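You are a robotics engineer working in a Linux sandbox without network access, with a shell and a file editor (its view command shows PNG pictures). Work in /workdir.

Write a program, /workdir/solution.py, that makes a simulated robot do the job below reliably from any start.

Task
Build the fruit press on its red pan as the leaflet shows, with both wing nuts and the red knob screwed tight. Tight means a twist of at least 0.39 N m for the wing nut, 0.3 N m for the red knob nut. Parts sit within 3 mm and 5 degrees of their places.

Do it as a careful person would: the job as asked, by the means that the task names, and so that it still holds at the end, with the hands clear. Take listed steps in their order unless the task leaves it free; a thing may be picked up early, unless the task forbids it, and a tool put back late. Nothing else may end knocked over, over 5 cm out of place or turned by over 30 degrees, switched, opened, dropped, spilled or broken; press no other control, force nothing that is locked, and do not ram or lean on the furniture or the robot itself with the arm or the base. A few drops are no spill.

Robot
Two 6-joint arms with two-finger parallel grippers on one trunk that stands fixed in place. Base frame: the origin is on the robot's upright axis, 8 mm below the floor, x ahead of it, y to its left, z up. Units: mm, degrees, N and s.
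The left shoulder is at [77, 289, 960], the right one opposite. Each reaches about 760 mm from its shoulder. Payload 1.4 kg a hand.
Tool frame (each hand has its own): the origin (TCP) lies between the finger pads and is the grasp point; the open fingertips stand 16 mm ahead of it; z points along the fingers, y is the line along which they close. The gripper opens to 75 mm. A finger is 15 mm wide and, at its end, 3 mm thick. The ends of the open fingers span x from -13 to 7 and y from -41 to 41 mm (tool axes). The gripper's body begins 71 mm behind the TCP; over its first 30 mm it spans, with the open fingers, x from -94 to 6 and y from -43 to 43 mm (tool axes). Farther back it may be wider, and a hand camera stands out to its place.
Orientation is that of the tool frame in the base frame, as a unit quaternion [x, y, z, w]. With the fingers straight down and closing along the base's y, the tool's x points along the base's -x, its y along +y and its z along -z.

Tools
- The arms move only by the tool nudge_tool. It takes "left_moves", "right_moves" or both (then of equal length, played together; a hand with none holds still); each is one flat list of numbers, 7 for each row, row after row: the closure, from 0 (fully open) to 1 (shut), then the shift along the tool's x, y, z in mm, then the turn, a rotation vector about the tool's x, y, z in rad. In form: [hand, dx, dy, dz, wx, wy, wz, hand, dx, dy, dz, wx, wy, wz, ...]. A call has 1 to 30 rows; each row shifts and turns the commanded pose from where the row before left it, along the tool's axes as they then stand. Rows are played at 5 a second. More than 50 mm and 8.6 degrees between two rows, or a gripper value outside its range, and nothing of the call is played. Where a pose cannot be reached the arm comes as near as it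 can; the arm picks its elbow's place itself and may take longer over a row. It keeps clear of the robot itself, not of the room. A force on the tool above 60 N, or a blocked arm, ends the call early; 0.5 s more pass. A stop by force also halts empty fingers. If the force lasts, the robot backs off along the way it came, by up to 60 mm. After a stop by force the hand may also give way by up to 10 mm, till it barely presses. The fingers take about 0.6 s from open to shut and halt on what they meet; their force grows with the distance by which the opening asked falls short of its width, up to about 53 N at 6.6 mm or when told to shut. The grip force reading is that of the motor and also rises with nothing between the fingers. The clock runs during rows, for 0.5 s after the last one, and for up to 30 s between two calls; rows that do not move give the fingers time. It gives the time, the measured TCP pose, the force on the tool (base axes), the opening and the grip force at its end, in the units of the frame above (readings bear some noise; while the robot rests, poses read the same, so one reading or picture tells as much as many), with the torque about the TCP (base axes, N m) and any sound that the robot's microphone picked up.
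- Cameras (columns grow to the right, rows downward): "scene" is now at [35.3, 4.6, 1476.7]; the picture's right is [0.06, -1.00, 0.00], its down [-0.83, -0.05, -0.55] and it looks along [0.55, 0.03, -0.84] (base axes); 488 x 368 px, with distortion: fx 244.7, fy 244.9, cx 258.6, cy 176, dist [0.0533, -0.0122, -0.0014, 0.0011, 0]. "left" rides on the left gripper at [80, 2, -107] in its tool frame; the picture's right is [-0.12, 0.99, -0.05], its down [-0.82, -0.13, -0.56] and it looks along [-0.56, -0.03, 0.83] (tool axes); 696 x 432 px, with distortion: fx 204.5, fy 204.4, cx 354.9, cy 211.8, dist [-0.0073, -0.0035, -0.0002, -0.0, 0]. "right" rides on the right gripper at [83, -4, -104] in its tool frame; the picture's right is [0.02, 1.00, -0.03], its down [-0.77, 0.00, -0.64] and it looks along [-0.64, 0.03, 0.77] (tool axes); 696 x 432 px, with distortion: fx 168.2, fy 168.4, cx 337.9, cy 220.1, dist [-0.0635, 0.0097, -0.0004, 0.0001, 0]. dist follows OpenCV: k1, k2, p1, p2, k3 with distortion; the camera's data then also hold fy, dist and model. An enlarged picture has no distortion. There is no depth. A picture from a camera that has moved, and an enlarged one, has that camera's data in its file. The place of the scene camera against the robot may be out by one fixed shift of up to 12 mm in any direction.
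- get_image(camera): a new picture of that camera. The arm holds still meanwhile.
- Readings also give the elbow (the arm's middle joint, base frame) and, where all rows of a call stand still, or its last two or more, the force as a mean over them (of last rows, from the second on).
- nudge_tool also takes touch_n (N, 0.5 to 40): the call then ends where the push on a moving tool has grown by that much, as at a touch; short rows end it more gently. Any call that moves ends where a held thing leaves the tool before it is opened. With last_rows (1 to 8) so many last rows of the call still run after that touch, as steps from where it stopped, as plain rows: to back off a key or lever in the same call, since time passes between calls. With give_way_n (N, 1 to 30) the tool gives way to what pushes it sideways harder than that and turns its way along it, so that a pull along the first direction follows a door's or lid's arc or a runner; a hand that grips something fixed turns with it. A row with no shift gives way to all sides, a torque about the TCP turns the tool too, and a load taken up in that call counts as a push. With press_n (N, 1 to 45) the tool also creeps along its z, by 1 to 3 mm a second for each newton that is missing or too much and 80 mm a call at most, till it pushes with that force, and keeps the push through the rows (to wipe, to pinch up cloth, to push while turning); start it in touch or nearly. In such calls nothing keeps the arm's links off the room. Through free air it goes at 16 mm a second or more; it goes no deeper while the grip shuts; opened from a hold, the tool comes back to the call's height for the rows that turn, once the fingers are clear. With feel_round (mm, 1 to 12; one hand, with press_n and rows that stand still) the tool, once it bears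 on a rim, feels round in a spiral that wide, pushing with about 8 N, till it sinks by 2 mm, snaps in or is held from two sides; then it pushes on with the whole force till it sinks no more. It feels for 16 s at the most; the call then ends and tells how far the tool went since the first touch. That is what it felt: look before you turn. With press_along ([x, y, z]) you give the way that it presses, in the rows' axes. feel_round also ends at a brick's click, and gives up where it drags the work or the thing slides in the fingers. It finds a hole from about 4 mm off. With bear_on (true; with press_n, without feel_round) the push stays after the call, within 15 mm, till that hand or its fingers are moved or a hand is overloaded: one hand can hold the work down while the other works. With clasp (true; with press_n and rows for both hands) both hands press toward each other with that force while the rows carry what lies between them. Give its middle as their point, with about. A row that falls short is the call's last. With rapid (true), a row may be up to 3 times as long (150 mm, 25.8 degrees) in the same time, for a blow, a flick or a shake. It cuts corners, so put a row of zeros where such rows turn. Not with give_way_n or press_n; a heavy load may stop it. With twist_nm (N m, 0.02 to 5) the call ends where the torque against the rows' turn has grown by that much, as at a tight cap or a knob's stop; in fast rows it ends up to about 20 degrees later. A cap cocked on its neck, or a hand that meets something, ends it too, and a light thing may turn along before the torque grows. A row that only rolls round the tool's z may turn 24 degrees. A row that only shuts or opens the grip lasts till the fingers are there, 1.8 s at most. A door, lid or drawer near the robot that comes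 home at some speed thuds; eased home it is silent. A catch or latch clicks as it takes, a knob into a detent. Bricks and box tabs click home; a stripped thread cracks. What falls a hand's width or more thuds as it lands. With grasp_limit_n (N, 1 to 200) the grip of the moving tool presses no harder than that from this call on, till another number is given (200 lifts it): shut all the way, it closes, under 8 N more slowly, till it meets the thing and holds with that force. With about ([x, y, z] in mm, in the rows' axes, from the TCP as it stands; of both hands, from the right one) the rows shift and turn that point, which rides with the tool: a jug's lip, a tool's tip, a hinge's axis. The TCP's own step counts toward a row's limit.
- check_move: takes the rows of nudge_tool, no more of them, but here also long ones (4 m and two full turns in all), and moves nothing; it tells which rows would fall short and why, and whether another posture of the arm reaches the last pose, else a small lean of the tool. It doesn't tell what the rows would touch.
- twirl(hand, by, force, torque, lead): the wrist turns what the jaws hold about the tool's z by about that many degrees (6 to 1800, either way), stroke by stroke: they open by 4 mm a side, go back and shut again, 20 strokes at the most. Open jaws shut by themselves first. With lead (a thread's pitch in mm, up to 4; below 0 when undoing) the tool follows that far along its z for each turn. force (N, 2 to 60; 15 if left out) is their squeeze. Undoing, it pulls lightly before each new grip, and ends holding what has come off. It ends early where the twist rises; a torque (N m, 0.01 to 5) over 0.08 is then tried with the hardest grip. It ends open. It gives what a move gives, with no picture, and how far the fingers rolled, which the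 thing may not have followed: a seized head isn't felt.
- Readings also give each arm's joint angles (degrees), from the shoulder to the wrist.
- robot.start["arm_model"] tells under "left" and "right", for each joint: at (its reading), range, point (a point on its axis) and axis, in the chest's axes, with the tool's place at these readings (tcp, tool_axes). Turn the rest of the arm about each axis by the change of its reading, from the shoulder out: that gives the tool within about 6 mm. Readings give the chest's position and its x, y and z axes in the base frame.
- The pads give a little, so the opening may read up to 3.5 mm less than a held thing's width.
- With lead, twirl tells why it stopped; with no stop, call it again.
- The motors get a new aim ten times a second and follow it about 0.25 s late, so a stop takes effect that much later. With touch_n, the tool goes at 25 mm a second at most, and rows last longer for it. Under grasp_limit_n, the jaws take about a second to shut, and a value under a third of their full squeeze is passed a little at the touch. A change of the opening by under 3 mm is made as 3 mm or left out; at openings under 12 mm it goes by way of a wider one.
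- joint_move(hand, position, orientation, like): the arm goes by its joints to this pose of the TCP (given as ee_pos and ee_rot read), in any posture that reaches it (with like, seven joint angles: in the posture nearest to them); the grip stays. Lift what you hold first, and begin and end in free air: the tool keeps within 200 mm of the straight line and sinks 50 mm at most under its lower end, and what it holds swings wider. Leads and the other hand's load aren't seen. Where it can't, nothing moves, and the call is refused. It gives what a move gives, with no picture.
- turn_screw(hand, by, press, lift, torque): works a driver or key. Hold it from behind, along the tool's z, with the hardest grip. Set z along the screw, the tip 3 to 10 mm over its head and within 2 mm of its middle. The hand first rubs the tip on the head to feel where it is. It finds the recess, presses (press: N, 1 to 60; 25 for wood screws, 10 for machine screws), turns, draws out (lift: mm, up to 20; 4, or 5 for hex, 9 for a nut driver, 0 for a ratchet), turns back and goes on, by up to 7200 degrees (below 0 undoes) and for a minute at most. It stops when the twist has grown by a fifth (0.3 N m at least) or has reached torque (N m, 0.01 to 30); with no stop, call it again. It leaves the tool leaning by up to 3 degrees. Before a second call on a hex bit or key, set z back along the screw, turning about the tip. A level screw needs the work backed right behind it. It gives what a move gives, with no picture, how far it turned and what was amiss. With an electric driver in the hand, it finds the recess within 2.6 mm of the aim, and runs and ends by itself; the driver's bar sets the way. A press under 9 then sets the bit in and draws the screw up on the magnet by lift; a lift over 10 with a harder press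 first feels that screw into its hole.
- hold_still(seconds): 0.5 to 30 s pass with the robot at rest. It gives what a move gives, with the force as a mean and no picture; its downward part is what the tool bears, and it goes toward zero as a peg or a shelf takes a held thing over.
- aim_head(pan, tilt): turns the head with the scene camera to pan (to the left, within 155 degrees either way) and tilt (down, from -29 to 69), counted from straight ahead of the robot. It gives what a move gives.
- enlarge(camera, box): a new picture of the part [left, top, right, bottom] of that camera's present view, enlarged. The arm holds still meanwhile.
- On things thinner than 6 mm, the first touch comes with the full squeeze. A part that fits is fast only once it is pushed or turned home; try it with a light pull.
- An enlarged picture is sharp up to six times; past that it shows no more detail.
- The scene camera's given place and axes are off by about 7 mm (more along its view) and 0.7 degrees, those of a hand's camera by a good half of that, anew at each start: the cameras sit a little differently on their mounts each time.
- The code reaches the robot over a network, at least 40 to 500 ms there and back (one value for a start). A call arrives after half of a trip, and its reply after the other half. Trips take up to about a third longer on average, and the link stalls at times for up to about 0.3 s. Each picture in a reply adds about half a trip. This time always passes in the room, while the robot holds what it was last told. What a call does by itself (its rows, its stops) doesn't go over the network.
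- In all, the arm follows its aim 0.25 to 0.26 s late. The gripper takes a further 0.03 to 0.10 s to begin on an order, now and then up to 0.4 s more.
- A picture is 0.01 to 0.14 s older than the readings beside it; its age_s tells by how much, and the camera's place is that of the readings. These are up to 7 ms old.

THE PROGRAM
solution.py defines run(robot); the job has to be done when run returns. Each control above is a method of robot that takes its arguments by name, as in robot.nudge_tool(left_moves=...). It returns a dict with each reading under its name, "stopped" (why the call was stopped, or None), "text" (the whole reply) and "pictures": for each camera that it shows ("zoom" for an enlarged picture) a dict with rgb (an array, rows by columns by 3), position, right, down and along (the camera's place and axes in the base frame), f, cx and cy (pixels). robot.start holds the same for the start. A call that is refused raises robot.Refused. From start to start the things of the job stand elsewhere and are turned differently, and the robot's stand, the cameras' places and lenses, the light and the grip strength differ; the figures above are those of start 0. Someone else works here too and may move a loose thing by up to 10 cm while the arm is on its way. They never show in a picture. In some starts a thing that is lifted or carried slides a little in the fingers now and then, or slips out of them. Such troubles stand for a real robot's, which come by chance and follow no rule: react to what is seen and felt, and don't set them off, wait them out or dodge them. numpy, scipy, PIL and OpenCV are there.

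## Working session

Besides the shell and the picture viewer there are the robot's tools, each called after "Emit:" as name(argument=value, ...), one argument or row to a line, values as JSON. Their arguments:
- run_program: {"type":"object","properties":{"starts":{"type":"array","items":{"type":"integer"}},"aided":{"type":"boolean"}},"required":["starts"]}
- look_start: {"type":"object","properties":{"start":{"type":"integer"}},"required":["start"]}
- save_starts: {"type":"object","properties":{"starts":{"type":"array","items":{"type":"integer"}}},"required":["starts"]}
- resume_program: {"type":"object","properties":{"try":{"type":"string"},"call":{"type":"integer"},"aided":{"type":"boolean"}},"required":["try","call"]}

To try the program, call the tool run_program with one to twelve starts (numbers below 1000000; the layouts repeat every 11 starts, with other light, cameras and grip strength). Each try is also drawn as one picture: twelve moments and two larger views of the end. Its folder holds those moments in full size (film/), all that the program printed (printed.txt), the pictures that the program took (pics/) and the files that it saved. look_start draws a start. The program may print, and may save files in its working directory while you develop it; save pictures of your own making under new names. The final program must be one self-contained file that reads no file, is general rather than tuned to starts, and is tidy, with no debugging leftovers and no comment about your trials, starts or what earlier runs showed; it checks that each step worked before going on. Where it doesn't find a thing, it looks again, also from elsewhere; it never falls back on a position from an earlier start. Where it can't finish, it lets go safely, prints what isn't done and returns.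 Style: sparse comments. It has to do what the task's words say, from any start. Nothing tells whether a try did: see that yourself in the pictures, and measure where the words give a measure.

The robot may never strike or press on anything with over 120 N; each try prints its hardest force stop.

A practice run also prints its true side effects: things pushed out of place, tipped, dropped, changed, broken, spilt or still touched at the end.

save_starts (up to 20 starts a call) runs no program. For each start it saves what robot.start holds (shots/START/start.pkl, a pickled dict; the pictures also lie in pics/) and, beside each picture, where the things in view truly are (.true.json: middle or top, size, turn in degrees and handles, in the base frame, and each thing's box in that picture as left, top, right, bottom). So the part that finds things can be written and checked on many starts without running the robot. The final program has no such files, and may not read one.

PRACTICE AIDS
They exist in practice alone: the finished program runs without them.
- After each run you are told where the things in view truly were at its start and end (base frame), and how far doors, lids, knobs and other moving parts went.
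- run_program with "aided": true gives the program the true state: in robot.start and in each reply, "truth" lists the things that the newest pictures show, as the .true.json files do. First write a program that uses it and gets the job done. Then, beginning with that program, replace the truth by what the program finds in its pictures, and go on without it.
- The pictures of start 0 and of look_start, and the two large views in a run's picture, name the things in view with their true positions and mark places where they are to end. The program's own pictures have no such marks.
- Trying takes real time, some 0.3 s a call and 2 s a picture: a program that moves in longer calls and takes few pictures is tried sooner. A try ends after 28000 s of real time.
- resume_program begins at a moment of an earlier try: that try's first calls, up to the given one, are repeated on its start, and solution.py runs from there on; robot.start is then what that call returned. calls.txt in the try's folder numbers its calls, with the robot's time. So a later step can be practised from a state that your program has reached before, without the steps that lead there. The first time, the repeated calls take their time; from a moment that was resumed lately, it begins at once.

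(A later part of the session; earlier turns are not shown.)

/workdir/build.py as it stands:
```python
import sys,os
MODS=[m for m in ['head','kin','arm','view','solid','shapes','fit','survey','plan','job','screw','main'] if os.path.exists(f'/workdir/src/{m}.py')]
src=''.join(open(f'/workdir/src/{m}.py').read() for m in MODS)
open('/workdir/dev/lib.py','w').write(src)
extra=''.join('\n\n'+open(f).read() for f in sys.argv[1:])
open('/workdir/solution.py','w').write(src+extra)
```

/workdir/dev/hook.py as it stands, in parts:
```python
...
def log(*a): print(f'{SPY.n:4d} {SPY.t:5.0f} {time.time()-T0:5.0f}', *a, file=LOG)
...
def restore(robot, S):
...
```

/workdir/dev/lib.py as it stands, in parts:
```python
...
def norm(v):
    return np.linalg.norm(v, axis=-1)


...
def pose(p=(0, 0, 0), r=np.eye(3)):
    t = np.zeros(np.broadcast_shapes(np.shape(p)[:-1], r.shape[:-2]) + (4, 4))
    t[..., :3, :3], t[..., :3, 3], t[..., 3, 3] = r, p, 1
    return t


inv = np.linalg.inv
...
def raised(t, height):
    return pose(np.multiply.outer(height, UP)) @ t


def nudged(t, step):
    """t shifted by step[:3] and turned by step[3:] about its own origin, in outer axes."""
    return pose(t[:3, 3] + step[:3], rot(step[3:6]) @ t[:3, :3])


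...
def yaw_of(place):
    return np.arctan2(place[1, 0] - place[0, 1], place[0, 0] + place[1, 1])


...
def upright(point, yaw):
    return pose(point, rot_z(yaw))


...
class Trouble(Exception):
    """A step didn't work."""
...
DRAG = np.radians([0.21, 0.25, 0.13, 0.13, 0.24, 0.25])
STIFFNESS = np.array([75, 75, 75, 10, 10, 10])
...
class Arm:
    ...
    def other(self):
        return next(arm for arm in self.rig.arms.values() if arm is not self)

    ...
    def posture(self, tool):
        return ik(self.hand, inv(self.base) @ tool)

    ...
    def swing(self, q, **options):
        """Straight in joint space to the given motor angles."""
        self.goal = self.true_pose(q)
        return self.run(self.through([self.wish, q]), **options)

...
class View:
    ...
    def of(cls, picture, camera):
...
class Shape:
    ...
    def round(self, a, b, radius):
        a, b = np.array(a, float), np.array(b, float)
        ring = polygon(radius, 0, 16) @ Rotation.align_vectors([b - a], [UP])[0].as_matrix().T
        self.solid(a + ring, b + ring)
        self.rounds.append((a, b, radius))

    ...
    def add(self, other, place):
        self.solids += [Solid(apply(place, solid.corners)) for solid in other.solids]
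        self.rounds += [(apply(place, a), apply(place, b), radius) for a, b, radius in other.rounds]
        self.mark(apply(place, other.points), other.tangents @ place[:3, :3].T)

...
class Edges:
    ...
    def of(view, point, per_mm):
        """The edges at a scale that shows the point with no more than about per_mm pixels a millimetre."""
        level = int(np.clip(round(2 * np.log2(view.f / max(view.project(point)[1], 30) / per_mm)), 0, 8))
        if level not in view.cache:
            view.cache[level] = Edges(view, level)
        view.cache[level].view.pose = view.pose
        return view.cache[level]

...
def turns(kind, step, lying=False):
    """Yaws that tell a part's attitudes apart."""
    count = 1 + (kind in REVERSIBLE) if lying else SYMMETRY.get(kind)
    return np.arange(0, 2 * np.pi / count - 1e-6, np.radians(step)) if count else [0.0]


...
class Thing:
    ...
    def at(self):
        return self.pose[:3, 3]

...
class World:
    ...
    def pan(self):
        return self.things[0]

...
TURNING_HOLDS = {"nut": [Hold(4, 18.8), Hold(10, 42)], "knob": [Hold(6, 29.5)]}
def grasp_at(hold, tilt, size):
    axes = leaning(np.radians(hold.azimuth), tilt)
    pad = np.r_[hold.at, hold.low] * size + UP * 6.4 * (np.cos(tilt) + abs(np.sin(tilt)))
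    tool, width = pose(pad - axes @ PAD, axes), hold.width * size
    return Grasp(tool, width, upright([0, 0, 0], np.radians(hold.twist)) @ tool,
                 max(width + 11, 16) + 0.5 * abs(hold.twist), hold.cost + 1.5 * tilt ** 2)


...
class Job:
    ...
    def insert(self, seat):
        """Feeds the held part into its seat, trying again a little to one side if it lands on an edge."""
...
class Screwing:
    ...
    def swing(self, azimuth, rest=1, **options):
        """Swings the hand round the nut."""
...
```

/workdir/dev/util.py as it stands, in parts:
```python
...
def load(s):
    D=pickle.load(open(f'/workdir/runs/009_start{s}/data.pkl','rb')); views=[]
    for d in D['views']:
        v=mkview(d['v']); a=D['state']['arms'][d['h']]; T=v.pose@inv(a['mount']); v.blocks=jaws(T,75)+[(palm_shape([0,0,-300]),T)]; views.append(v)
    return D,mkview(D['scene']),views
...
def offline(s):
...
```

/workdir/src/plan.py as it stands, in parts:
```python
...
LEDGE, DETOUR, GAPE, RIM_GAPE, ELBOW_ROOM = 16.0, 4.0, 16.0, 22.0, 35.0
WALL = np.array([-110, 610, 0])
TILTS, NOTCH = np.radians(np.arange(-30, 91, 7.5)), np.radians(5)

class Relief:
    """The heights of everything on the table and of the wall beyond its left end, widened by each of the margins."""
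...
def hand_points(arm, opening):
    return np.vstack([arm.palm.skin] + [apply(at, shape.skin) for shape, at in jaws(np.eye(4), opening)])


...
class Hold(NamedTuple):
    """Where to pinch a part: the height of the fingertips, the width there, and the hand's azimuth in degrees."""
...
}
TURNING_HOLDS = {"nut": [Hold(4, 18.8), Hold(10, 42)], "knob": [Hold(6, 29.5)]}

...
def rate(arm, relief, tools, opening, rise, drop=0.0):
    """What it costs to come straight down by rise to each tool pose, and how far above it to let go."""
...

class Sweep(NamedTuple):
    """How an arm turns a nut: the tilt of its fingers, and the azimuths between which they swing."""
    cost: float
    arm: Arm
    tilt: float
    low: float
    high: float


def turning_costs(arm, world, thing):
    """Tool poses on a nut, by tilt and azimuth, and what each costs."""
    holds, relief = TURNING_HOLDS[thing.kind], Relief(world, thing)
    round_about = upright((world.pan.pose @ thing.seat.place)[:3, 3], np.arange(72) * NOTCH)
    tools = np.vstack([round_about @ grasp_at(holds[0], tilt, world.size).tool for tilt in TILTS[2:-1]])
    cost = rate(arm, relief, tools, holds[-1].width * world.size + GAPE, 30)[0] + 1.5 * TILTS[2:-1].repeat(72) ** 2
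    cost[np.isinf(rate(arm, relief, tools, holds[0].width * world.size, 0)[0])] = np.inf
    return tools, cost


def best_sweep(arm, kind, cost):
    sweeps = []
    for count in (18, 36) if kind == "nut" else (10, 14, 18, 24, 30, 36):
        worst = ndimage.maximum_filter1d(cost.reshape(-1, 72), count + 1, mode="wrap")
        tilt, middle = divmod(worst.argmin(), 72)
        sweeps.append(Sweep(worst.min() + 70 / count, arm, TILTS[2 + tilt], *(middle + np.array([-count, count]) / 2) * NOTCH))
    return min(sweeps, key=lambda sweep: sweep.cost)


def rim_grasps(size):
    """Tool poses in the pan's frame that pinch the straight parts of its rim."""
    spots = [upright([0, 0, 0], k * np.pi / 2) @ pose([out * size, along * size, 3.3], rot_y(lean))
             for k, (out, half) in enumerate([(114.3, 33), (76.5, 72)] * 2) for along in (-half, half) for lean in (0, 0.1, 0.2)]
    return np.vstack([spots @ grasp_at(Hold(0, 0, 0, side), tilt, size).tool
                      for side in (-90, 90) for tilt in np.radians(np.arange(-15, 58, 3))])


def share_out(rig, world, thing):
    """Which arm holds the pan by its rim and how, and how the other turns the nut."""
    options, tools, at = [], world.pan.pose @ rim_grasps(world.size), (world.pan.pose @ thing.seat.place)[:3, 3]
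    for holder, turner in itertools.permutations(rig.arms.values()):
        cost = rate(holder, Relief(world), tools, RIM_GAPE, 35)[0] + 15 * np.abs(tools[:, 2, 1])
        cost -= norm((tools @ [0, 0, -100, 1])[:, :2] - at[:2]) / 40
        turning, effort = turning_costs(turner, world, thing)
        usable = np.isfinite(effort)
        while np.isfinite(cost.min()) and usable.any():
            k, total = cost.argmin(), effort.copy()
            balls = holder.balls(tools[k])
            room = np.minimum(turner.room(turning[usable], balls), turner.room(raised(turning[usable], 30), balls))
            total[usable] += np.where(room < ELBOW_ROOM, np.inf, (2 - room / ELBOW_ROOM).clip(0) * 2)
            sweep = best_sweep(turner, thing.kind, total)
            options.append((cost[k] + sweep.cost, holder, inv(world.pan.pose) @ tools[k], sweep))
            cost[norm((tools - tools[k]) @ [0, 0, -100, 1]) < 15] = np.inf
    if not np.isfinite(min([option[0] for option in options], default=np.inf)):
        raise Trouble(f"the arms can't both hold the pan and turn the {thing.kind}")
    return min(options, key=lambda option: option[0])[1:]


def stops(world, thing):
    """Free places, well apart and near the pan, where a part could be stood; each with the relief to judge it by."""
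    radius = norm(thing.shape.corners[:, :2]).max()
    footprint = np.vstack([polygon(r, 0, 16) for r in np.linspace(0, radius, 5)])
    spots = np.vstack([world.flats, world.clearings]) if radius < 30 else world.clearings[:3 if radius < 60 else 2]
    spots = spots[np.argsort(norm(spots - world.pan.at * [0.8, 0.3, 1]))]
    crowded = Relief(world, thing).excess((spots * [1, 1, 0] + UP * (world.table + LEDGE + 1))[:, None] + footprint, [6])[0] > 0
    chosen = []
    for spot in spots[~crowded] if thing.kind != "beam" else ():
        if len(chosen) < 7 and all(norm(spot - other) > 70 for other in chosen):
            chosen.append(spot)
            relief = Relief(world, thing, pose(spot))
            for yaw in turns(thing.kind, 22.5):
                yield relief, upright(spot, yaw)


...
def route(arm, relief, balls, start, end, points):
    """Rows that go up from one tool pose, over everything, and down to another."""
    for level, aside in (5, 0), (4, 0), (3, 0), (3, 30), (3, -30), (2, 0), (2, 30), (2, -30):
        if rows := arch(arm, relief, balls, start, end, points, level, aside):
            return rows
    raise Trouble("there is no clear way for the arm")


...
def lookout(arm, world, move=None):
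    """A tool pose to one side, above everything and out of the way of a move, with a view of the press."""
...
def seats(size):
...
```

```bash
cd /workdir && cat tmp/d1.py | head -30; cat dev/look.py | head -40; cat > tmp/k1.py <<'EOF'
import sys,re,pickle,glob; sys.path.insert(0,'dev')
from look import *
for run in sys.argv[1:]:
    job=None; st=None; rows=[]
    for l in open(f'runs/{run}/log.txt'):
        m=re.search(r'STATE (\d+)',l)
        if m: st=m.group(1)
        m=re.search(r'SCREW (\w+) (\w+) \[(.*)\]',l)
        if m and st:
            job=restore(None,pickle.load(open(f'runs/{run}/state{st}.pkl','rb'))); kind,hand=m.group(1,2); tilt=np.radians(float(m.group(3).split()[0])); w=job.world
            th=max([t for t in w.of(kind) if t.seat],key=lambda t:t.at[2]); arm=job.rig.arms[hand]; print(run,l.strip()); idle=[]
        m=re.search(r'^ *(\d+).*swing (-?\d+) \[(.*?)\]\[(.*?)\] \[(.*?)\] tw (\S+) w (\S+) H \[(.*?)\]',l)
        if m and job:
            az=np.radians(float(m.group(2))); g=np.r_[np.fromstring(m.group(3),sep=' '),np.radians(np.fromstring(m.group(4),sep=' '))]
            T=lambda a: upright(th.at,a)@grasp_at(TURNING_HOLDS[kind][0],tilt,w.size).tool
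            q=arm.posture(T(az))[0]; dq=q-arm.posture(nudged(T(az),-g))[0]; J=(arm.posture(T(az+.001))[0]-q)/.001
            tau=-(STIFFNESS*dq*J).sum(); tw=float(m.group(6)); wd=float(m.group(7)); fr=np.abs(STIFFNESS*DRAG*J).sum()
            if wd>(44.5 if kind=='nut' else 40): continue
            if abs(tw)<0.12 and tau<0.2: idle.append((tw,tau)); continue
            if idle: print('   idle',len(idle),np.mean(idle,0).round(2).tolist(),np.std(idle,0).round(2).tolist()); idle=[]
            print(f'  {m.group(1)} az {np.degrees(az-g[5]):6.1f} tw {tw:.2f} lag {tau:.2f} fric {fr:.2f} w {wd} H {m.group(8).split()[-1]}')
EOF
python3 tmp/k1.py 031_start21 031_start20 031_start11 029_start14 028_start6 | head -150
```

```text
import sys; sys.path.insert(0,'/workdir/dev')
from look import *
job=restore(None,pickle.load(open('runs/029_start16/state170.pkl','rb'))); w=job.world; m=job.move; arm=m.arm
seat=seats(w.size)[1][0]
target=job.target(seat.entry+HOVER+6)@job.grip
points=np.vstack([hand_points(arm,arm.width),apply(inv(job.grip),m.thing.shape.skin)])
rel=Relief(w,m.thing); other=job.rig.arms['left']; balls=other.balls(other.tool())
print(other.tool()[:3,3], w.pan.at)
for tool in arm.true_pose(arm.wish),target:
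    stack=drawn_in(arm,raised(tool,np.arange(0,330,15)))
    print(tool[:3,3],np.degrees(arm.posture(tool)[0]))
    print(rel.lift(arm,stack,points,[0,2,5])); print(norm(stack[:,:2,3]-tool[:2,3])); print(arm.room(stack,balls))
import os; os.environ['OPENBLAS_NUM_THREADS']='1'
import sys; sys.path.insert(0,'/workdir/dev')
from util import *
import lib
_src=open('/workdir/dev/hook.py').read()
exec(_src[_src.index('def restore'):_src.index('JOB = None')]); exec(_src[_src.index('def pg'):_src.index('def after')])
def getlook(path):
    D=pickle.load(open(path,'rb')); job=restore(None,D['state']); rig,w=job.rig,job.world
    blocks=[(PLINTH,w.plinth)]+[b for a in rig.arms.values() for b in a.blocks()]
    views=[]
    for d in D['views']:
        v=View(cv2.imdecode(d['jpg'],1),d['f'],d['centre'],d['pose']); v.blocks=blocks; v.name=min(['scene','left','right'],key=lambda n:norm(rig.camera(n)[:3,3]-v.eye)); views.append(v)
    return D,job,views,w.things[D['thing']],Fit(*D['fit'])
def draw(path,size=640):
    D,job,views,t,fit=getlook(path); t.pose=fit.pose
    return [label(overlay(v,job.world.blocks(),v.blocks,size=size),v.name+' '+pg(v.pose,job.rig.camera(v.name))) for v in views]
if __name__=='__main__':
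    ims=[i for p in sys.argv[2:] for i in draw(f'/workdir/runs/{sys.argv[1]}/look{p}.pkl',int(os.environ.get('SZ',620)))]
    sheet(ims,int(os.environ.get('COLS',3)))
031_start21 581  1020  1171 SCREW nut left [ 30. 300. 390.]
  599 az  300.4 tw 0.05 lag 1.66 fric 0.40 w 42.0 H 0.
  601 az  300.3 tw 0.04 lag 1.33 fric 0.40 w 17.8 H 0.
  603 az  300.3 tw 0.04 lag 1.28 fric 0.40 w 42.0 H 0.
  605 az  300.4 tw 0.11 lag 1.57 fric 0.40 w 17.8 H 0.
  607 az  300.4 tw 0.05 lag 1.80 fric 0.40 w 42.0 H 0.
   idle 1 [0.07, -0.25] [0.0, 0.0]
  614 az  299.7 tw -0.04 lag 0.24 fric 0.40 w 42.0 H 0.
  616 az  300.0 tw 0.05 lag 2.46 fric 0.40 w 17.8 H 0.
  618 az  300.1 tw 0.04 lag 1.87 fric 0.40 w 42.0 H 0.
  620 az  300.2 tw 0.05 lag 1.69 fric 0.40 w 17.8 H 0.
  622 az  300.5 tw 0.03 lag 2.64 fric 0.40 w 42.0 H 0.
  624 az  300.3 tw 0.06 lag 1.19 fric 0.40 w 17.8 H 0.
  629 az  300.2 tw 0.00 lag 1.52 fric 0.40 w 42.0 H 0.
  631 az  300.3 tw 0.09 lag 1.46 fric 0.40 w 17.8 H 0.
  633 az  299.6 tw 0.05 lag 0.80 fric 0.40 w 42.0 H 0.
  635 az  299.9 tw 0.05 lag 1.02 fric 0.40 w 17.8 H 0.
  637 az  300.3 tw 0.04 lag 2.34 fric 0.40 w 42.0 H 0.
   idle 1 [-0.08, 0.0] [0.0, 0.0]
  642 az  312.4 tw 0.21 lag 1.20 fric 0.31 w 17.8 H 0.3
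  643 az  302.0 tw 0.64 lag 0.89 fric 0.40 w 17.8 H 0.3
   idle 1 [-0.03, -0.04] [0.0, 0.0]
  650 az  382.1 tw 0.53 lag 0.63 fric 0.23 w 42.0 H 0.4
  651 az  378.7 tw 0.67 lag 0.99 fric 0.21 w 42.0 H 0.5
  652 az  375.0 tw 0.70 lag 0.93 fric 0.19 w 42.0 H 0.6
031_start21 683  1302  1700 SCREW nut right [ 60. -10.  80.]
   idle 19 [0.02, -3.1] [0.03, 2.27]
  745 az   38.6 tw 0.20 lag 0.60 fric 0.17 w 42.0 H 0.1
  746 az   27.0 tw 0.34 lag 0.96 fric 0.22 w 42.0 H 0.2
  747 az   19.4 tw 0.30 lag 1.36 fric 0.29 w 42.0 H 0.3
  748 az    9.5 tw 0.39 lag 1.93 fric 0.38 w 42.0 H 0.3
  749 az    1.8 tw 0.49 lag 2.79 fric 0.47 w 42.0 H 0.6
  750 az   -2.4 tw 0.56 lag 2.90 fric 0.54 w 42.0 H 0.8
  751 az   -6.1 tw 0.49 lag 4.77 fric 0.62 w 42.3 H 0.8
  752 az   -7.3 tw 0.54 lag 2.34 fric 0.65 w 42.3 H 1.
  753 az   -5.9 tw -0.09 lag 2.17 fric 0.57 w 42.3 H 0.6
  756 az   71.5 tw 0.43 lag 1.79 fric 0.47 w 18.5 H 0.7
  757 az   65.4 tw 0.42 lag 1.20 fric 0.39 w 18.5 H 0.7
  758 az   59.7 tw 0.75 lag 1.23 fric 0.33 w 18.5 H 1.3
  759 az   60.7 tw 0.17 lag -0.57 fric 0.36 w 18.5 H 1.3
031_start21 836  1660  2346 SCREW knob right [75. 10. 80.]
  850 az   10.6 tw 0.06 lag 2.15 fric 0.49 w 28.7 H 0.1
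  852 az   10.5 tw 0.03 lag 3.07 fric 0.49 w 29.0 H 0.1
  854 az   10.4 tw 0.01 lag 2.20 fric 0.49 w 29.0 H 0.1
  856 az   10.6 tw 0.04 lag 2.60 fric 0.49 w 29.0 H 0.1
  858 az   10.7 tw -0.02 lag 1.79 fric 0.49 w 29.0 H 0.1
  860 az   10.1 tw -0.01 lag 0.72 fric 0.49 w 29.0 H 0.1
  865 az   10.1 tw 0.02 lag 0.28 fric 0.49 w 29.0 H 0.1
  867 az   10.0 tw -0.00 lag 0.36 fric 0.49 w 29.0 H 0.1
  869 az   10.5 tw -0.06 lag 0.95 fric 0.49 w 28.7 H 0.1
  871 az   10.5 tw 0.03 lag 1.33 fric 0.49 w 28.7 H 0.1
  873 az   10.6 tw 0.04 lag 1.90 fric 0.49 w 28.7 H 0.1
  875 az   10.7 tw 0.06 lag 2.51 fric 0.49 w 29.0 H 0.1
  880 az   10.5 tw 0.03 lag 0.47 fric 0.49 w 28.0 H 0.1
  882 az   10.6 tw -0.04 lag 2.05 fric 0.49 w 28.7 H 0.1
   idle 1 [0.02, -0.28] [0.0, 0.0]
  886 az   10.5 tw 0.03 lag 1.17 fric 0.49 w 28.0 H 0.1
  888 az   10.4 tw 0.00 lag 1.01 fric 0.49 w 28.7 H 0.1
  890 az   10.5 tw -0.00 lag 1.84 fric 0.49 w 29.0 H 0.1
  895 az   10.0 tw 0.04 lag 0.31 fric 0.49 w 28.7 H 0.1
  897 az   10.7 tw 0.04 lag 2.22 fric 0.49 w 29.0 H 0.1
   idle 3 [0.02, -0.32] [0.02, 0.18]
  905 az   10.2 tw 0.04 lag 1.80 fric 0.49 w 29.0 H 0.1
  910 az    9.8 tw -0.05 lag 0.23 fric 0.49 w 29.0 H 0.1
  912 az   10.0 tw 0.01 lag 0.78 fric 0.49 w 29.0 H 0.1
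   idle 1 [0.07, 0.0] [0.0, 0.0]
  917 az   53.2 tw 0.16 lag 0.56 fric 0.27 w 29.0 H 0.1
  918 az   42.6 tw 0.32 lag 0.63 fric 0.16 w 29.0 H 0.1
  919 az   36.8 tw 0.38 lag 0.76 fric 0.20 w 29.0 H 0.1
  920 az   32.0 tw 0.38 lag 0.97 fric 0.25 w 29.0 H 0.2
  921 az   28.1 tw 0.35 lag 1.13 fric 0.29 w 29.0 H 0.2
  922 az   22.4 tw 0.31 lag 1.92 fric 0.36 w 29.0 H 0.4
  923 az   16.4 tw 0.32 lag 1.72 fric 0.43 w 29.0 H 0.5
  924 az   12.5 tw 0.34 lag 2.07 fric 0.49 w 29.0 H 0.5
  925 az   12.3 tw -0.08 lag 0.28 fric 0.46 w 29.0 H 0.5
  928 az   72.3 tw 0.32 lag 1.50 fric 0.47 w 28.7 H 1.5
  929 az   66.3 tw 0.53 lag 1.57 fric 0.38 w 28.7 H 1.8
  930 az   63.3 tw 0.66 lag 1.37 fric 0.34 w 28.7 H 2.
  931 az   64.2 tw 0.12 lag 0.05 fric 0.39 w 28.7 H 1.8
031_start20 555  1103  1229 SCREW nut left [ 15. 305. 395.]
   idle 18 [0.03, 0.02] [0.02, 0.07]
  615 az  330.5 tw 0.31 lag 0.47 fric 0.08 w 17.6 H 0.1
  616 az  322.0 tw 0.42 lag 0.51 fric 0.09 w 17.6 H 0.1
  617 az  315.7 tw 0.53 lag 0.79 fric 0.10 w 17.7 H 0.1
  618 az  312.8 tw 0.52 lag 0.76 fric 0.10 w 17.8 H 0.1
  619 az  308.7 tw 0.48 lag 0.79 fric 0.10 w 18.1 H 0.1
   idle 1 [-0.09, 0.05] [0.0, 0.0]
  626 az  312.3 tw 0.52 lag 0.58 fric 0.10 w 17.8 H 0.1
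  627 az  308.3 tw 0.50 lag 0.55 fric 0.10 w 18.0 H 0.1
  628 az  308.0 tw 0.46 lag 0.49 fric 0.10 w 18.0 H 0.1
031_start20 655  1377  1771 SCREW nut left [ 15. 305. 395.]
   idle 1 [-0.02, 0.0] [0.0, 0.0]
  672 az  329.8 tw 0.31 lag 0.55 fric 0.08 w 17.6 H -0.
  673 az  321.5 tw 0.43 lag 0.74 fric 0.09 w 17.6 H -0.
  674 az  316.7 tw 0.54 lag 0.76 fric 0.10 w 17.7 H -0.
  675 az  313.1 tw 0.57 lag 0.71 fric 0.10 w 17.7 H -0.
  676 az  309.8 tw 0.46 lag 0.61 fric 0.10 w 18.0 H 0.
  677 az  309.0 tw 0.47 lag 0.74 fric 0.10 w 18.0 H 0.
031_start20 704  1465  1938 SCREW nut left [ 15. 305. 395.]
   idle 1 [-0.01, 0.0] [0.0, 0.0]
  721 az  329.8 tw 0.32 lag 0.49 fric 0.08 w 17.6 H 0.
  722 az  321.2 tw 0.42 lag 0.43 fric 0.09 w 17.6 H 0.
  723 az  316.7 tw 0.57 lag 0.60 fric 0.10 w 17.7 H 0.
  724 az  312.5 tw 0.54 lag 0.63 fric 0.10 w 17.8 H 0.
  725 az  309.5 tw 0.48 lag 0.70 fric 0.10 w 18.0 H 0.
  726 az  308.2 tw 0.48 lag 0.59 fric 0.10 w 18.0 H 0.
031_start20 753  1553  2104 SCREW nut left [ 15. 305. 395.]
   idle 1 [-0.05, 0.0] [0.0, 0.0]
  770 az  328.8 tw 0.43 lag 0.54 fric 0.08 w 17.6 H 0.1
  771 az  324.1 tw 0.45 lag 0.50 fric 0.09 w 17.6 H 0.1
  772 az  320.0 tw 0.49 lag 0.77 fric 0.09 w 17.6 H 0.1
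  773 az  316.0 tw 0.54 lag 0.71 fric 0.10 w 17.7 H 0.1
  774 az  313.2 tw 0.53 lag 0.83 fric 0.10 w 17.8 H 0.2
  775 az  309.0 tw 0.47 lag 0.73 fric 0.10 w 18.0 H 0.2
  776 az  308.9 tw 0.48 lag 0.74 fric 0.10 w 18.0 H 0.2
   idle 1 [-0.03, -0.02] [0.0, 0.0]
  780 az  384.9 tw 0.11 lag 0.22 fric 0.09 w 38.9 H 0.2
031_start20 803  1642  2290 SCREW nut left [ 15. 305. 395.]
   idle 1 [-0.01, 0.0] [0.0, 0.0]
  821 az  328.4 tw 0.31 lag 0.38 fric 0.08 w 17.6 H 0.1
  822 az  320.3 tw 0.48 lag 0.67 fric 0.09 w 17.6 H 0.1
  823 az  316.5 tw 0.54 lag 0.64 fric 0.10 w 17.6 H 0.1
  824 az  313.8 tw 0.52 lag 0.63 fric 0.10 w 17.8 H 0.1
  825 az  309.4 tw 0.49 lag 0.61 fric 0.10 w 18.0 H 0.1
  826 az  308.4 tw 0.48 lag 0.56 fric 0.10 w 18.0 H 0.1
031_start20 853  1734  2434 SCREW nut left [ 15. 305. 395.]
   idle 1 [-0.07, 0.0] [0.0, 0.0]
  870 az  327.7 tw 0.32 lag 0.55 fric 0.09 w 17.6 H 0.2
  871 az  319.5 tw 0.49 lag 0.70 fric 0.09 w 17.7 H 0.2
  872 az  315.7 tw 0.51 lag 0.69 fric 0.10 w 17.7 H 0.2
  873 az  313.0 tw 0.53 lag 0.66 fric 0.10 w 17.8 H 0.2
  874 az  309.6 tw 0.47 lag 0.66 fric 0.10 w 18.0 H 0.2
  875 az  308.7 tw 0.44 lag 0.72 fric 0.10 w 18.1 H 0.2
031_start20 902  1821  2599 SCREW nut left [ 15. 305. 395.]
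   idle 1 [-0.04, 0.0] [0.0, 0.0]
  919 az  327.5 tw 0.35 lag 0.51 fric 0.09 w 17.6 H 0.1
  920 az  321.4 tw 0.42 lag 0.61 fric 0.09 w 17.7 H 0.1
  921 az  315.7 tw 0.52 lag 0.72 fric 0.10 w 17.8 H 0.1
  922 az  312.8 tw 0.51 lag 0.77 fric 0.10 w 17.8 H 0.1
  923 az  308.5 tw 0.47 lag 0.58 fric 0.10 w 18.1 H 0.1
  924 az  308.4 tw 0.42 lag 0.64 fric 0.10 w 18.1 H 0.1
   idle 1 [-0.02, 0.08] [0.0, 0.0]
  928 az  385.2 tw 0.12 lag 0.26 fric 0.09 w 38.9 H 0.1
031_start11 627  1085  1294 SCREW nut right [ 52.5 -20.   70. ]
  644 az  -19.3 tw 0.04 lag 1.98 fric 0.78 w 41.6 H 0.
  646 az  -19.4 tw 0.01 lag 5.21 fric 0.78 w 17.6 H 0.
  648 az  -19.8 tw 0.00 lag 0.79 fric 0.78 w 41.2 H 0.
  650 az  -20.0 tw 0.04 lag 0.84 fric 0.78 w 17.6 H 0.
  652 az  -19.9 tw 0.05 lag 1.93 fric 0.78 w 41.2 H 0.
  654 az  -19.8 tw 0.03 lag 0.72 fric 0.78 w 17.6 H 0.Traceback (most recent call last):
  File "/workdir/tmp/k1.py", line 5, in <module>
    for l in open(f'runs/{run}/log.txt'):
             ~~~~^^^^^^^^^^^^^^^^^^^^^^^
FileNotFoundError: [Errno 2] No such file or directory: 'runs/028_start6/log.txt'
Exception ignored on flushing sys.stdout:
BrokenPipeError: [Errno 32] Broken pipe
```

```bash
cd /workdir && cat tmp/o4.py dev/util.py dev/tplan.py; python3 - <<'EOF'
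import pickle,glob
names=set()
for p in glob.glob('/workdir/runs/031_start21/look*_*.pkl'):
    D=pickle.load(open(p,'rb'))
    for t in D['truth'] or []: names.add(t['name'])
print(names)
EOF
```

```text
import os; os.environ['OPENBLAS_NUM_THREADS']='1'
import sys,time; sys.path.insert(0,'/workdir/dev')
from util import *
for s in map(int,sys.argv[1:]):
    rig,w=offline(s); t0=time.time(); print(s,'pan',w.pan.at,np.degrees(yaw_of(w.pan.pose)).round())
    for group in seats(w.size):
        for seat,t in zip(group,w.of(group[0].kind)): t.pose=w.pan.pose@seat.place; t.seat=seat
        if group[0].kind in TURNING_HOLDS:
            for t in w.of(group[0].kind):
                try:
                    h,g,sw=share_out(rig,w,t); T=w.pan.pose@g; a=sw.arm
                    TT=upright(t.at,np.linspace(sw.low,sw.high,19))@grasp_at(TURNING_HOLDS[t.kind][0],sw.tilt,w.size).tool
                    print('  ',t.kind,t.at[:2],'hold',h.hand,T[:2,3],'tilt %.0f az %.0f cost %.1f'%(np.degrees(np.arcsin(-T[2,0])),np.degrees(np.arctan2(-T[0,1],T[1,1])),rate(h,Relief(w),T[None],22,35)[0][0]),'lean %.2f'%T[2,1],'| sweep %.1f'%sw.cost,np.degrees(sw[2:]),'room %.0f'%a.room(TT,h.balls(T)).min(),'%.0fs'%(time.time()-t0),end=' ')
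                    print(len(route(h,Relief(w),a.balls(lookout(a,w)),lookout(h,w),raised(T,25),hand_points(h,22))),[len(route(a,Relief(w),h.balls(T),lookout(a,w),raised(X,28),hand_points(a,60))) for X in TT[::9]],flush=True)
                except Trouble as e: print('  ',t.kind,'FAIL',e)
import sys,pickle; sys.path.insert(0,'/workdir/dev')
from lib import *
np.set_printoptions(precision=1,suppress=True,linewidth=200)
def mkview(d): return View(d['rgb'],d['f'],d['centre'],d['pose'],d['valid'])
def bright(im,g=0.7): return np.clip(255*(im/255.)**g,0,255).astype(np.uint8)
def sheet(ims,cols,out='/workdir/tmp/a.png',sc=1):
    ims=[cv2.resize(i,None,fx=sc,fy=sc,interpolation=cv2.INTER_AREA if sc<1 else cv2.INTER_CUBIC) if sc!=1 else i for i in ims]
    H=max(i.shape[0] for i in ims);W=max(i.shape[1] for i in ims)
    m=np.zeros((H*((len(ims)+cols-1)//cols),W*cols,3),np.uint8)
    for j,i in enumerate(ims): m[j//cols*H:j//cols*H+i.shape[0],j%cols*W:j%cols*W+i.shape[1]]=i
    cv2.imwrite(out,m[...,::-1])
def label(im,t): cv2.putText(im,t,(4,16),0,0.5,(0,0,0),3); cv2.putText(im,t,(4,16),0,0.5,(255,255,0),1); return im
def ortho(v,O,ex,ey,xr,yr,ppm,step=10,g=0.7):
    xs=np.arange(xr[0],xr[1],1/ppm); ys=np.arange(yr[1],yr[0],-1/ppm)
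    P=np.array(O)+xs[None,:,None]*np.array(ex)+ys[:,None,None]*np.array(ey)
    uv=v.project(P)[0].astype(np.float32); im=bright(cv2.remap(v.rgb,uv[...,0],uv[...,1],cv2.INTER_CUBIC),g); o=im.copy()
    for x in range(int(np.ceil(xr[0]/step))*step,int(xr[1]),step):
        u=int(round((x-xr[0])*ppm)); cv2.line(o,(u,0),(u,len(ys)),(255,0,255) if x==0 else (0,255,255),1)
    for y in range(int(np.ceil(yr[0]/step))*step,int(yr[1]),step):
        w=int(round((yr[1]-y)*ppm)); cv2.line(o,(0,w),(len(xs),w),(255,0,255) if y==0 else (0,255,255),1)
    im=cv2.addWeighted(im,.68,o,.32,0); k=step*(1 if step*ppm>=30 else 2)
    for x in range(int(np.ceil(xr[0]/k))*k,int(xr[1]),k): cv2.putText(im,str(x),(int((x-xr[0])*ppm)-8,len(ys)-4),0,0.38,(255,255,0),1)
    for y in range(int(np.ceil(yr[0]/k))*k,int(yr[1]),k): cv2.putText(im,str(y),(1,int((yr[1]-y)*ppm)+4),0,0.38,(255,255,0),1)
    return im
def load(s):
    D=pickle.load(open(f'/workdir/runs/009_start{s}/data.pkl','rb')); views=[]
    for d in D['views']:
        v=mkview(d['v']); a=D['state']['arms'][d['h']]; T=v.pose@inv(a['mount']); v.blocks=jaws(T,75)+[(palm_shape([0,0,-300]),T)]; views.append(v)
    return D,mkview(D['scene']),views
def overlay(v,things,blocks=(),crop=None,size=None,col=(0,255,255)):
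    im=bright(v.rgb,.8); U=[v.project(visible(s,T,v,[b for b in list(things)+list(blocks) if b[1] is not T])[0])[0] for s,T in things]; uv=np.vstack(U); lo=np.zeros(2,int); k=1
    if crop and len(uv): lo=np.maximum(uv.min(0)-crop,0).astype(int); hi=(uv.max(0)+crop).astype(int); im=im[lo[1]:hi[1],lo[0]:hi[0]]
    if size: k=size/max(im.shape[:2]); im=cv2.resize(im,None,fx=k,fy=k,interpolation=cv2.INTER_CUBIC if k>1 else cv2.INTER_AREA)
    im=np.ascontiguousarray(im)
    for q in ((uv-lo+.5)*k-.5): cv2.circle(im,tuple((q*16).astype(int)),13,col,-1,cv2.LINE_AA,4)
    return im
def plot(series,H=130,W=1200):
    ims=[]
    for name,ys in series:
        ys=np.atleast_2d(ys); lo,hi=ys.min()-1e-6,ys.max()+1e-6; im=np.full((H,W,3),255,np.uint8); im[-1]=0
        for y,c in zip(ys,[(200,0,0),(0,0,220),(0,150,0),(0,0,0)]):
            P=np.c_[np.linspace(5,W-5,len(y)),(hi-y)/(hi-lo)*(H-10)+5].astype(np.int32); cv2.polylines(im,[P],False,c,1,cv2.LINE_AA)
            for p in P: cv2.circle(im,tuple(map(int,p)),2,c,-1)
        ims.append(label(im,f'{name} {lo:.2f}..{hi:.2f}'))
    sheet(ims,1)
def offline(s):
    D=pickle.load(open(f'/workdir/runs/009_start{s}/data.pkl','rb')); W=pickle.load(open(f'/workdir/tmp/w{s}.pkl','rb'))
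    class R: start=D['start']
    rig=Rig(R)
    for h,a in rig.arms.items():
        for k in 'offset','base','mount': setattr(a,k,D['state']['arms'][h][k])
    rig.scene=D['state']['scene']; rig.rebase(W['change'])
    w=World(); w.resize(W['size']); w.table=W['table']; w.things=[Thing(k,w.shapes[k],p) for k,p in W['things']]
    w.clutter=W['clutter']; w.tidy(); sv=mkview(D['scene']); sv.rebase(W['change']); w.find_flats(sv); w.sv=sv; w.plinth=pose([[154.8,154.1,155.4,147.9,158.3,156.9,154.3,153.2,160.5,163.1,162.6][s],0,857])
    if s==8: [setattr(t,'pose',upright([620,-420,w.table],0)) for t in w.things if t.at[0]>=820]
    return rig,w
import os; os.environ['OPENBLAS_NUM_THREADS']='1'
import sys,time; sys.path.insert(0,'/workdir/dev')
from util import *
for s in map(int,sys.argv[1:]):
    rig,w=offline(s); out=[]; t0=time.time(); at={a:a.true_pose(mirrored(a,PARK)) for a in rig.arms.values()}; at={a:lookout(a,w) for a in at}; home=dict(at); B=lambda a:[o.balls(lookout(o,w,m)) for o in home if o is not a][0]; n=0
    for group in seats(w.size):
        kind=group[0].kind; P=Planner(rig,w,kind)
        for seat in P.order(group):
            for i in range(3):
                try: m,direct=P.next_move([t for t in w.of(kind) if not t.seat],seat)
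                except Trouble as e: out.append(f'{kind} FAIL'); break
                a=m.arm; out.append(f"{kind[:3] if direct else '>'} {a.hand[0]}{m.cost:.0f} t{np.degrees(np.arccos(-m.grasp.tool[2,2])):.0f}"+(f" d{m.short:.0f}" if m.short>1 else ''))
                try:
                    n+=len(route(a,Relief(w),B(a),at[a],raised(m.source@m.grasp.approach,35),hand_points(a,m.grasp.opening)))
                    at={o:lookout(o,w,m) for o in home}; at[a]=raised(m.target@m.grasp.tool,(seat.entry if direct else 20)+8)
                    n+=len(route(a,Relief(w,m.thing),B(a),m.source@m.grasp.approach,at[a],np.vstack([hand_points(a,m.grasp.width),apply(inv(m.grasp.tool),m.thing.shape.skin)])))
                except Trouble: out[-1]+=' NOROUTE'
                m.thing.pose=m.target
                if direct: m.thing.seat=seat; break
    print(s,f'{time.time()-t0:.0f}s',n,'|'.join(out),flush=True)
{'long sleeve', 'short sleeve', 'top hoop', 'oak stave', 'press plate', 'press pan', 'foot ring'}
```

```bash
cd /workdir && cat dev/ed.py && rm -rf tmp/src_031 && cp -r src tmp/src_031 && cat > tmp/e1.py <<'EOF'
import sys; sys.path.insert(0,'dev')
s=open('src/plan.py').read()
a=s.index('class Sweep'); b=s.index('def rim_grasps')
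s=s[:a]+'''class Sweep(NamedTuple):
    """A stroke on a nut: the tilt of the fingers, and the azimuths between which they swing."""
    cost: float
    tilt: float
    low: float
    high: float


def turning_grasp(kind, tilt, size):
    """On a wing nut the fingers reach equally far to both sides, so that both wings can bear on them."""
    return grasp_at(Hold(3, 18.8, at=(13 * tilt - 6.5, 0)) if kind == "nut" else Hold(6, 29.5), tilt, size)


def turning_costs(arm, world, thing):
    """Tool poses on a nut, by tilt and azimuth, and what each costs."""
    relief, round_about = Relief(world, thing), upright((world.pan.pose @ thing.seat.place)[:3, 3], AZIMUTHS)
    tools = np.vstack([round_about @ turning_grasp(thing.kind, tilt, world.size).tool for tilt in LEANS])
    cost = rate(arm, relief, tools, SPAN[thing.kind] * world.size + GAPE, 30)[0] + 1.5 * LEANS.repeat(len(AZIMUTHS)) ** 2
    cost[np.isinf(rate(arm, relief, tools, turning_grasp(thing.kind, 0, world.size).width, 0)[0])] = np.inf
    return tools, cost


def best_sweep(costs, counts, starts=0.0, play=0.0):
    """The best stroke of so many notches; by azimuth, starts is the cost of beginning there and play the notches lost."""
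    sweeps = []
    for count in counts:
        worst = np.max([np.roll(costs, k, axis=1) for k in range(count + 1)], axis=0)
        worst += starts + 70 / np.maximum(count - play, 1.5)
        tilt, high = np.unravel_index(worst.argmin(), worst.shape)
        sweeps.append(Sweep(worst.min(), LEANS[tilt], AZIMUTHS[high] - AZIMUTHS[count], AZIMUTHS[high]))
    return min(sweeps)


def free_sweep(costs, kind):
    return best_sweep(costs, (18, 36) if kind == "nut" else (10, 14, 18, 24, 30, 36))


def firm_sweep(costs, kind, yaw):
    """A stroke for tightening; friction alone won't do for a wing nut, so its wings have to trail the fingers."""
    if kind != "nut":
        return best_sweep(costs, (6, 10))
    trail = (np.degrees(yaw - AZIMUTHS) + 15) % 180 - 15
    return best_sweep(costs, (3, 5, 7, 10, 14), np.interp(trail, [35, 60, 90, 100], [0, 4, 30, 200]), (25 - trail).clip(0) / 5)


'''+s[b:]
a=s.index('def share_out'); b=s.index('def stops')
s=s[:a]+'''def share_out(rig, world, thing):
    """Which arm holds the pan by its rim and how, and what each pose on the nut then costs the other."""
    options, tools, at = [], world.pan.pose @ rim_grasps(world.size), (world.pan.pose @ thing.seat.place)[:3, 3]
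    for holder, turner in itertools.permutations(rig.arms.values()):
        cost = rate(holder, Relief(world), tools, RIM_GAPE, 35)[0] + 15 * np.abs(tools[:, 2, 1])
        cost -= norm((tools @ [0, 0, -100, 1])[:, :2] - at[:2]) / 40
        turning, effort = turning_costs(turner, world, thing)
        usable = np.isfinite(effort)
        while np.isfinite(cost.min()) and usable.any():
            k, total = cost.argmin(), effort.copy()
            balls = holder.balls(tools[k])
            room = np.minimum(turner.room(turning[usable], balls), turner.room(raised(turning[usable], 30), balls))
            total[usable] += np.where(room < ELBOW_ROOM, np.inf, (2 - room / ELBOW_ROOM).clip(0) * 2)
            total = total.reshape(len(LEANS), -1)
            firm = np.mean([firm_sweep(total, thing.kind, yaw).cost for yaw in turns(thing.kind, 15)])
            options.append((cost[k] + free_sweep(total, thing.kind).cost + firm, holder, inv(world.pan.pose) @ tools[k], total))
            cost[norm((tools - tools[k]) @ [0, 0, -100, 1]) < 15] = np.inf
    if not np.isfinite(min([option[0] for option in options], default=np.inf)):
        raise Trouble(f"the arms can't both hold the pan and turn the {thing.kind}")
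    return min(options, key=lambda option: option[0])[1:]


'''+s[b:]
s=s.replace('''TILTS, NOTCH = np.radians(np.arange(-30, 91, 7.5)), np.radians(5)''','''TILTS, LEANS, AZIMUTHS = (np.radians(np.arange(*span)) for span in [(-30, 91, 7.5), (0, 90, 7.5), (0, 360, 5)])''')
s=s.replace('''TURNING_HOLDS = {"nut": [Hold(4, 18.8), Hold(10, 42)], "knob": [Hold(6, 29.5)]}''','''SPAN = {"nut": 42.0, "knob": 29.5}''')
open('src/plan.py','w').write(s)
EOF
python3 tmp/e1.py && python3 build.py && cat > tmp/o4.py <<'EOF'
import os; os.environ['OPENBLAS_NUM_THREADS']='1'
import sys,time; sys.path.insert(0,'/workdir/dev')
from util import *
for s in map(int,sys.argv[1:]):
    rig,w=offline(s); t0=time.time(); print(s,'pan',w.pan.at,np.degrees(yaw_of(w.pan.pose)).round())
    for group in seats(w.size):
        for seat,t in zip(group,w.of(group[0].kind)): t.pose=w.pan.pose@seat.place; t.seat=seat
        if group[0].kind in SPAN:
            for t in w.of(group[0].kind):
                try:
                    h,g,C=share_out(rig,w,t); T=w.pan.pose@g; a=h.other; sw=free_sweep(C,t.kind)
                    TT=upright(t.at,np.linspace(sw.low,sw.high,19))@turning_grasp(t.kind,sw.tilt,w.size).tool
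                    print('  ',t.kind,t.at[:2],'hold',h.hand,'cost %.1f'%rate(h,Relief(w),T[None],22,35)[0][0],'| sweep %.1f'%sw.cost,np.degrees(sw[1:]),'room %.0f'%a.room(TT,h.balls(T)).min(),'%.0fs'%(time.time()-t0),end=' ')
                    print([len(route(a,Relief(w),h.balls(T),lookout(a,w),raised(X,28),hand_points(a,60))) for X in TT[::9]],[int(firm_sweep(C,t.kind,y).cost) for y in turns(t.kind,10)],flush=True)
                except Trouble as e: print('  ',t.kind,'FAIL',e)
EOF
(python3 tmp/o4.py 0 1 2 3 4 5 > tmp/o4a.txt 2>&1 &  python3 tmp/o4.py 6 7 8 9 10 > tmp/o4b.txt 2>&1; wait); cat tmp/o4a.txt tmp/o4b.txt
```

```text
def sub(f,a,b):
    f=f if '/' in f else f'/workdir/src/{f}.py'
    s=open(f).read(); assert s.count(a)==1,(f,a,s.count(a)); open(f,'w').write(s.replace(a,b))
def cut(f,a,b,new):
    """replace from marker a up to (not including) marker b"""
    f=f if '/' in f else f'/workdir/src/{f}.py'
    s=open(f).read(); assert s.count(a)==1,(f,a,s.count(a)); i=s.index(a); j=s.index(b,i+1) if b else len(s); open(f,'w').write(s[:i]+new+s[j:])
0 pan [571.   81.1 762.3] 84.0
   nut [561.1  -6.8] hold left cost 5.0 | sweep 5.1 [ 52.5 -15.   75. ] room 70 1s [18, 15, 15] [35, 38, 21, 15, 11, 9, 8, 7, 6, 5, 5, 6, 6, 7, 9, 11, 17, 26]
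   nut [581.  168.9] hold right cost 12.0 | sweep 5.1 [ 52.5 -75.   15. ] room 78 1s [15, 15, 16] [8, 7, 6, 5, 5, 5, 6, 7, 9, 11, 17, 26, 35, 41, 23, 15, 11, 9]
   knob [571.   81.1] hold left cost 5.0 | sweep 7.1 [67.5  5.  75. ] room 71 2s [18, 17, 17] [8]
1 pan [ 388.6 -153.8  765.7] 84.0
   nut [ 379.4 -245. ] hold left cost 5.0 | sweep 4.0 [ 15. -25.  65.] room 70 1s [17, 13, 13] [5, 5, 5, 5, 5, 5, 5, 5, 5, 5, 5, 5, 5, 5, 6, 7, 7, 6]
   nut [397.8 -62.7] hold right cost 5.0 | sweep 4.3 [ 30. -90.   0.] room 91 2s [13, 13, 18] [5, 5, 5, 5, 5, 5, 7, 9, 11, 20, 26, 17, 12, 10, 8, 7, 6, 5]
   knob [ 388.6 -153.8] hold left cost 5.0 | sweep 3.6 [ 37.5 -35.   85. ] room 103 3s [20, 15, 15] [7]
2 pan [498.7 -99.8 747.2] 104.0
   nut [ 519.7 -187. ] hold left cost 5.0 | sweep 4.1 [ 22.5 -30.   60. ] room 87 1s [18, 14, 14] [13, 10, 8, 7, 6, 5, 5, 5, 5, 5, 5, 5, 6, 7, 9, 13, 21, 17]
   nut [477.7 -12.6] hold right cost 6.3 | sweep 4.3 [ 30. -85.   5.] room 105 2s [14, 14, 18] [5, 5, 5, 5, 5, 5, 5, 7, 8, 10, 17, 25, 16, 12, 10, 8, 7, 6]
   knob [498.7 -99.8] hold left cost 5.0 | sweep 4.4 [ 52.5 -35.   85. ] room 65 3s [22, 16, 15] [7]
3 pan [555.1 143.7 741.8] 111.0
   nut [589.4  55.3] hold left cost 5.0 | sweep 6.7 [ 67.5 -10.   80. ] room 92 1s [19, 15, 16] [36, 48, 42, 25, 16, 12, 10, 9, 8, 7, 6, 7, 7, 9, 10, 13, 19, 28]
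   nut [520.8 232. ] hold right cost 5.0 | sweep 4.1 [ 22.5 -60.   30. ] room 130 2s [14, 14, 15] [7, 6, 5, 5, 5, 5, 5, 5, 5, 5, 6, 8, 9, 13, 19, 14, 10, 8]
   knob [555.1 143.7] hold right cost 5.0 | sweep 4.8 [ 45. -65.  25.] room 93 3s [17, 17, 17] [7]
4 pan [451.1 -59.5 758.1] 91.0
   nut [ 452.7 -149.3] hold left cost 5.0 | sweep 4.0 [ 15. -25.  65.] room 102 1s [17, 14, 13] [9, 9, 8, 6, 5, 5, 5, 5, 5, 5, 5, 5, 5, 5, 7, 8, 10, 10]
   nut [449.5  30.3] hold right cost 5.0 | sweep 4.3 [ 30. -85.   5.] room 108 2s [13, 13, 15] [5, 5, 5, 5, 5, 5, 5, 7, 8, 10, 17, 26, 19, 13, 10, 8, 7, 6]
   knob [451.1 -59.5] hold left cost 5.0 | sweep 4.4 [ 45. -30.  90.] room 67 3s [19, 15, 15] [7]
5 pan [ 501.8 -160.4  743.7] 100.0
   nut [ 518.3 -251.8] hold left cost 12.0 | sweep 4.1 [ 22.5 -40.   50. ] room 126 1s [17, 14, 13] [10, 8, 7, 6, 5, 5, 5, 5, 5, 5, 5, 5, 7, 9, 10, 19, 18, 13]
   nut [485.3 -69. ] hold right cost 5.0 | sweep 4.8 [ 45. -90.   0.] room 135 2s [14, 14, 16] [6, 5, 5, 5, 5, 6, 7, 9, 10, 16, 25, 28, 19, 13, 10, 9, 7, 7]
   knob [ 501.8 -160.4] hold left cost 12.0 | sweep 4.3 [ 52.5 -40.   80. ] room 82 3s [20, 15, 15] [7]
6 pan [425.4 -85.8 761.5] 106.0
   nut [ 451.7 -176. ] hold left cost 5.0 | sweep 4.0 [ 15. -40.  50.] room 95 1s [19, 14, 13] [8, 7, 6, 6, 5, 5, 5, 5, 5, 5, 5, 5, 5, 5, 6, 8, 9, 9]
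   nut [399.1   4.4] hold right cost 12.1 | sweep 4.1 [ 22.5 -85.    5. ] room 98 2s [13, 13, 17] [5, 5, 5, 5, 5, 5, 5, 7, 8, 10, 16, 20, 14, 11, 8, 7, 6, 5]
   knob [425.4 -85.8] hold left cost 5.0 | sweep 4.1 [ 37.5 -30.   90. ] room 69 3s [19, 15, 15] [7]
7 pan [550.1 118.6 762.4] 104.0
   nut [571.9  31.6] hold left cost 6.7 | sweep 6.0 [67.5 -5.  85. ] room 95 1s [17, 15, 15] [35, 47, 31, 20, 14, 12, 10, 8, 7, 6, 6, 6, 7, 8, 10, 11, 18, 27]
   nut [528.3 205.7] hold right cost 5.0 | sweep 4.1 [ 22.5 -55.   35. ] room 113 2s [14, 14, 16] [7, 6, 5, 5, 5, 5, 5, 5, 6, 6, 8, 9, 12, 21, 19, 13, 10, 8]
   knob [550.1 118.6] hold right cost 5.0 | sweep 4.8 [ 45. -65.  25.] room 77 2s [16, 16, 17] [7]
8 pan [580.8 123.7 763.6] 97.0
   nut [591.3  31.7] hold left cost 5.0 | sweep 6.0 [ 67.5 -10.   80. ] room 78 1s [17, 16, 16] [37, 47, 27, 17, 13, 11, 9, 8, 7, 6, 6, 6, 7, 8, 10, 11, 19, 28]
   nut [570.2 215.7] hold right cost 5.0 | sweep 4.5 [ 37.5 -60.   30. ] room 83 1s [15, 15, 16] [8, 7, 6, 5, 5, 5, 5, 6, 7, 9, 10, 15, 24, 33, 26, 17, 12, 10]
   knob [580.8 123.7] hold right cost 5.0 | sweep 6.2 [ 52.5 -65.   25. ] room 52 2s [17, 17, 18] [7]
9 pan [491.7 154.  766.9] 93.0
   nut [496.4  66.1] hold left cost 5.0 | sweep 5.1 [ 52.5 -10.   80. ] room 80 1s [19, 14, 14] [26, 35, 26, 17, 13, 10, 9, 7, 6, 6, 5, 5, 6, 6, 7, 9, 11, 17]
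   nut [487.  241.9] hold right cost 5.0 | sweep 4.0 [ 15. -50.  40.] room 91 2s [14, 14, 15] [6, 5, 5, 5, 5, 5, 5, 5, 5, 5, 7, 9, 9, 10, 12, 11, 10, 8]
   knob [491.7 154. ] hold right cost 5.0 | sweep 5.3 [ 30. -65.  25.] room 55 3s [16, 16, 16] [8]
10 pan [560.2 133.7 765.9] 85.0
   nut [552.6  45.2] hold left cost 5.0 | sweep 5.5 [ 60. -10.  80.] room 92 1s [17, 15, 15] [34, 39, 21, 15, 12, 10, 8, 7, 6, 6, 6, 6, 7, 7, 9, 11, 17, 25]
   nut [567.7 222.3] hold right cost 5.0 | sweep 4.7 [ 37.5 -70.   20. ] room 76 1s [15, 15, 15] [8, 6, 6, 5, 5, 5, 5, 6, 7, 8, 10, 14, 22, 31, 25, 16, 12, 9]
   knob [560.2 133.7] hold right cost 5.0 | sweep 7.0 [ 52.5 -75.   15. ] room 38 2s [16, 16, 17] [8]
```

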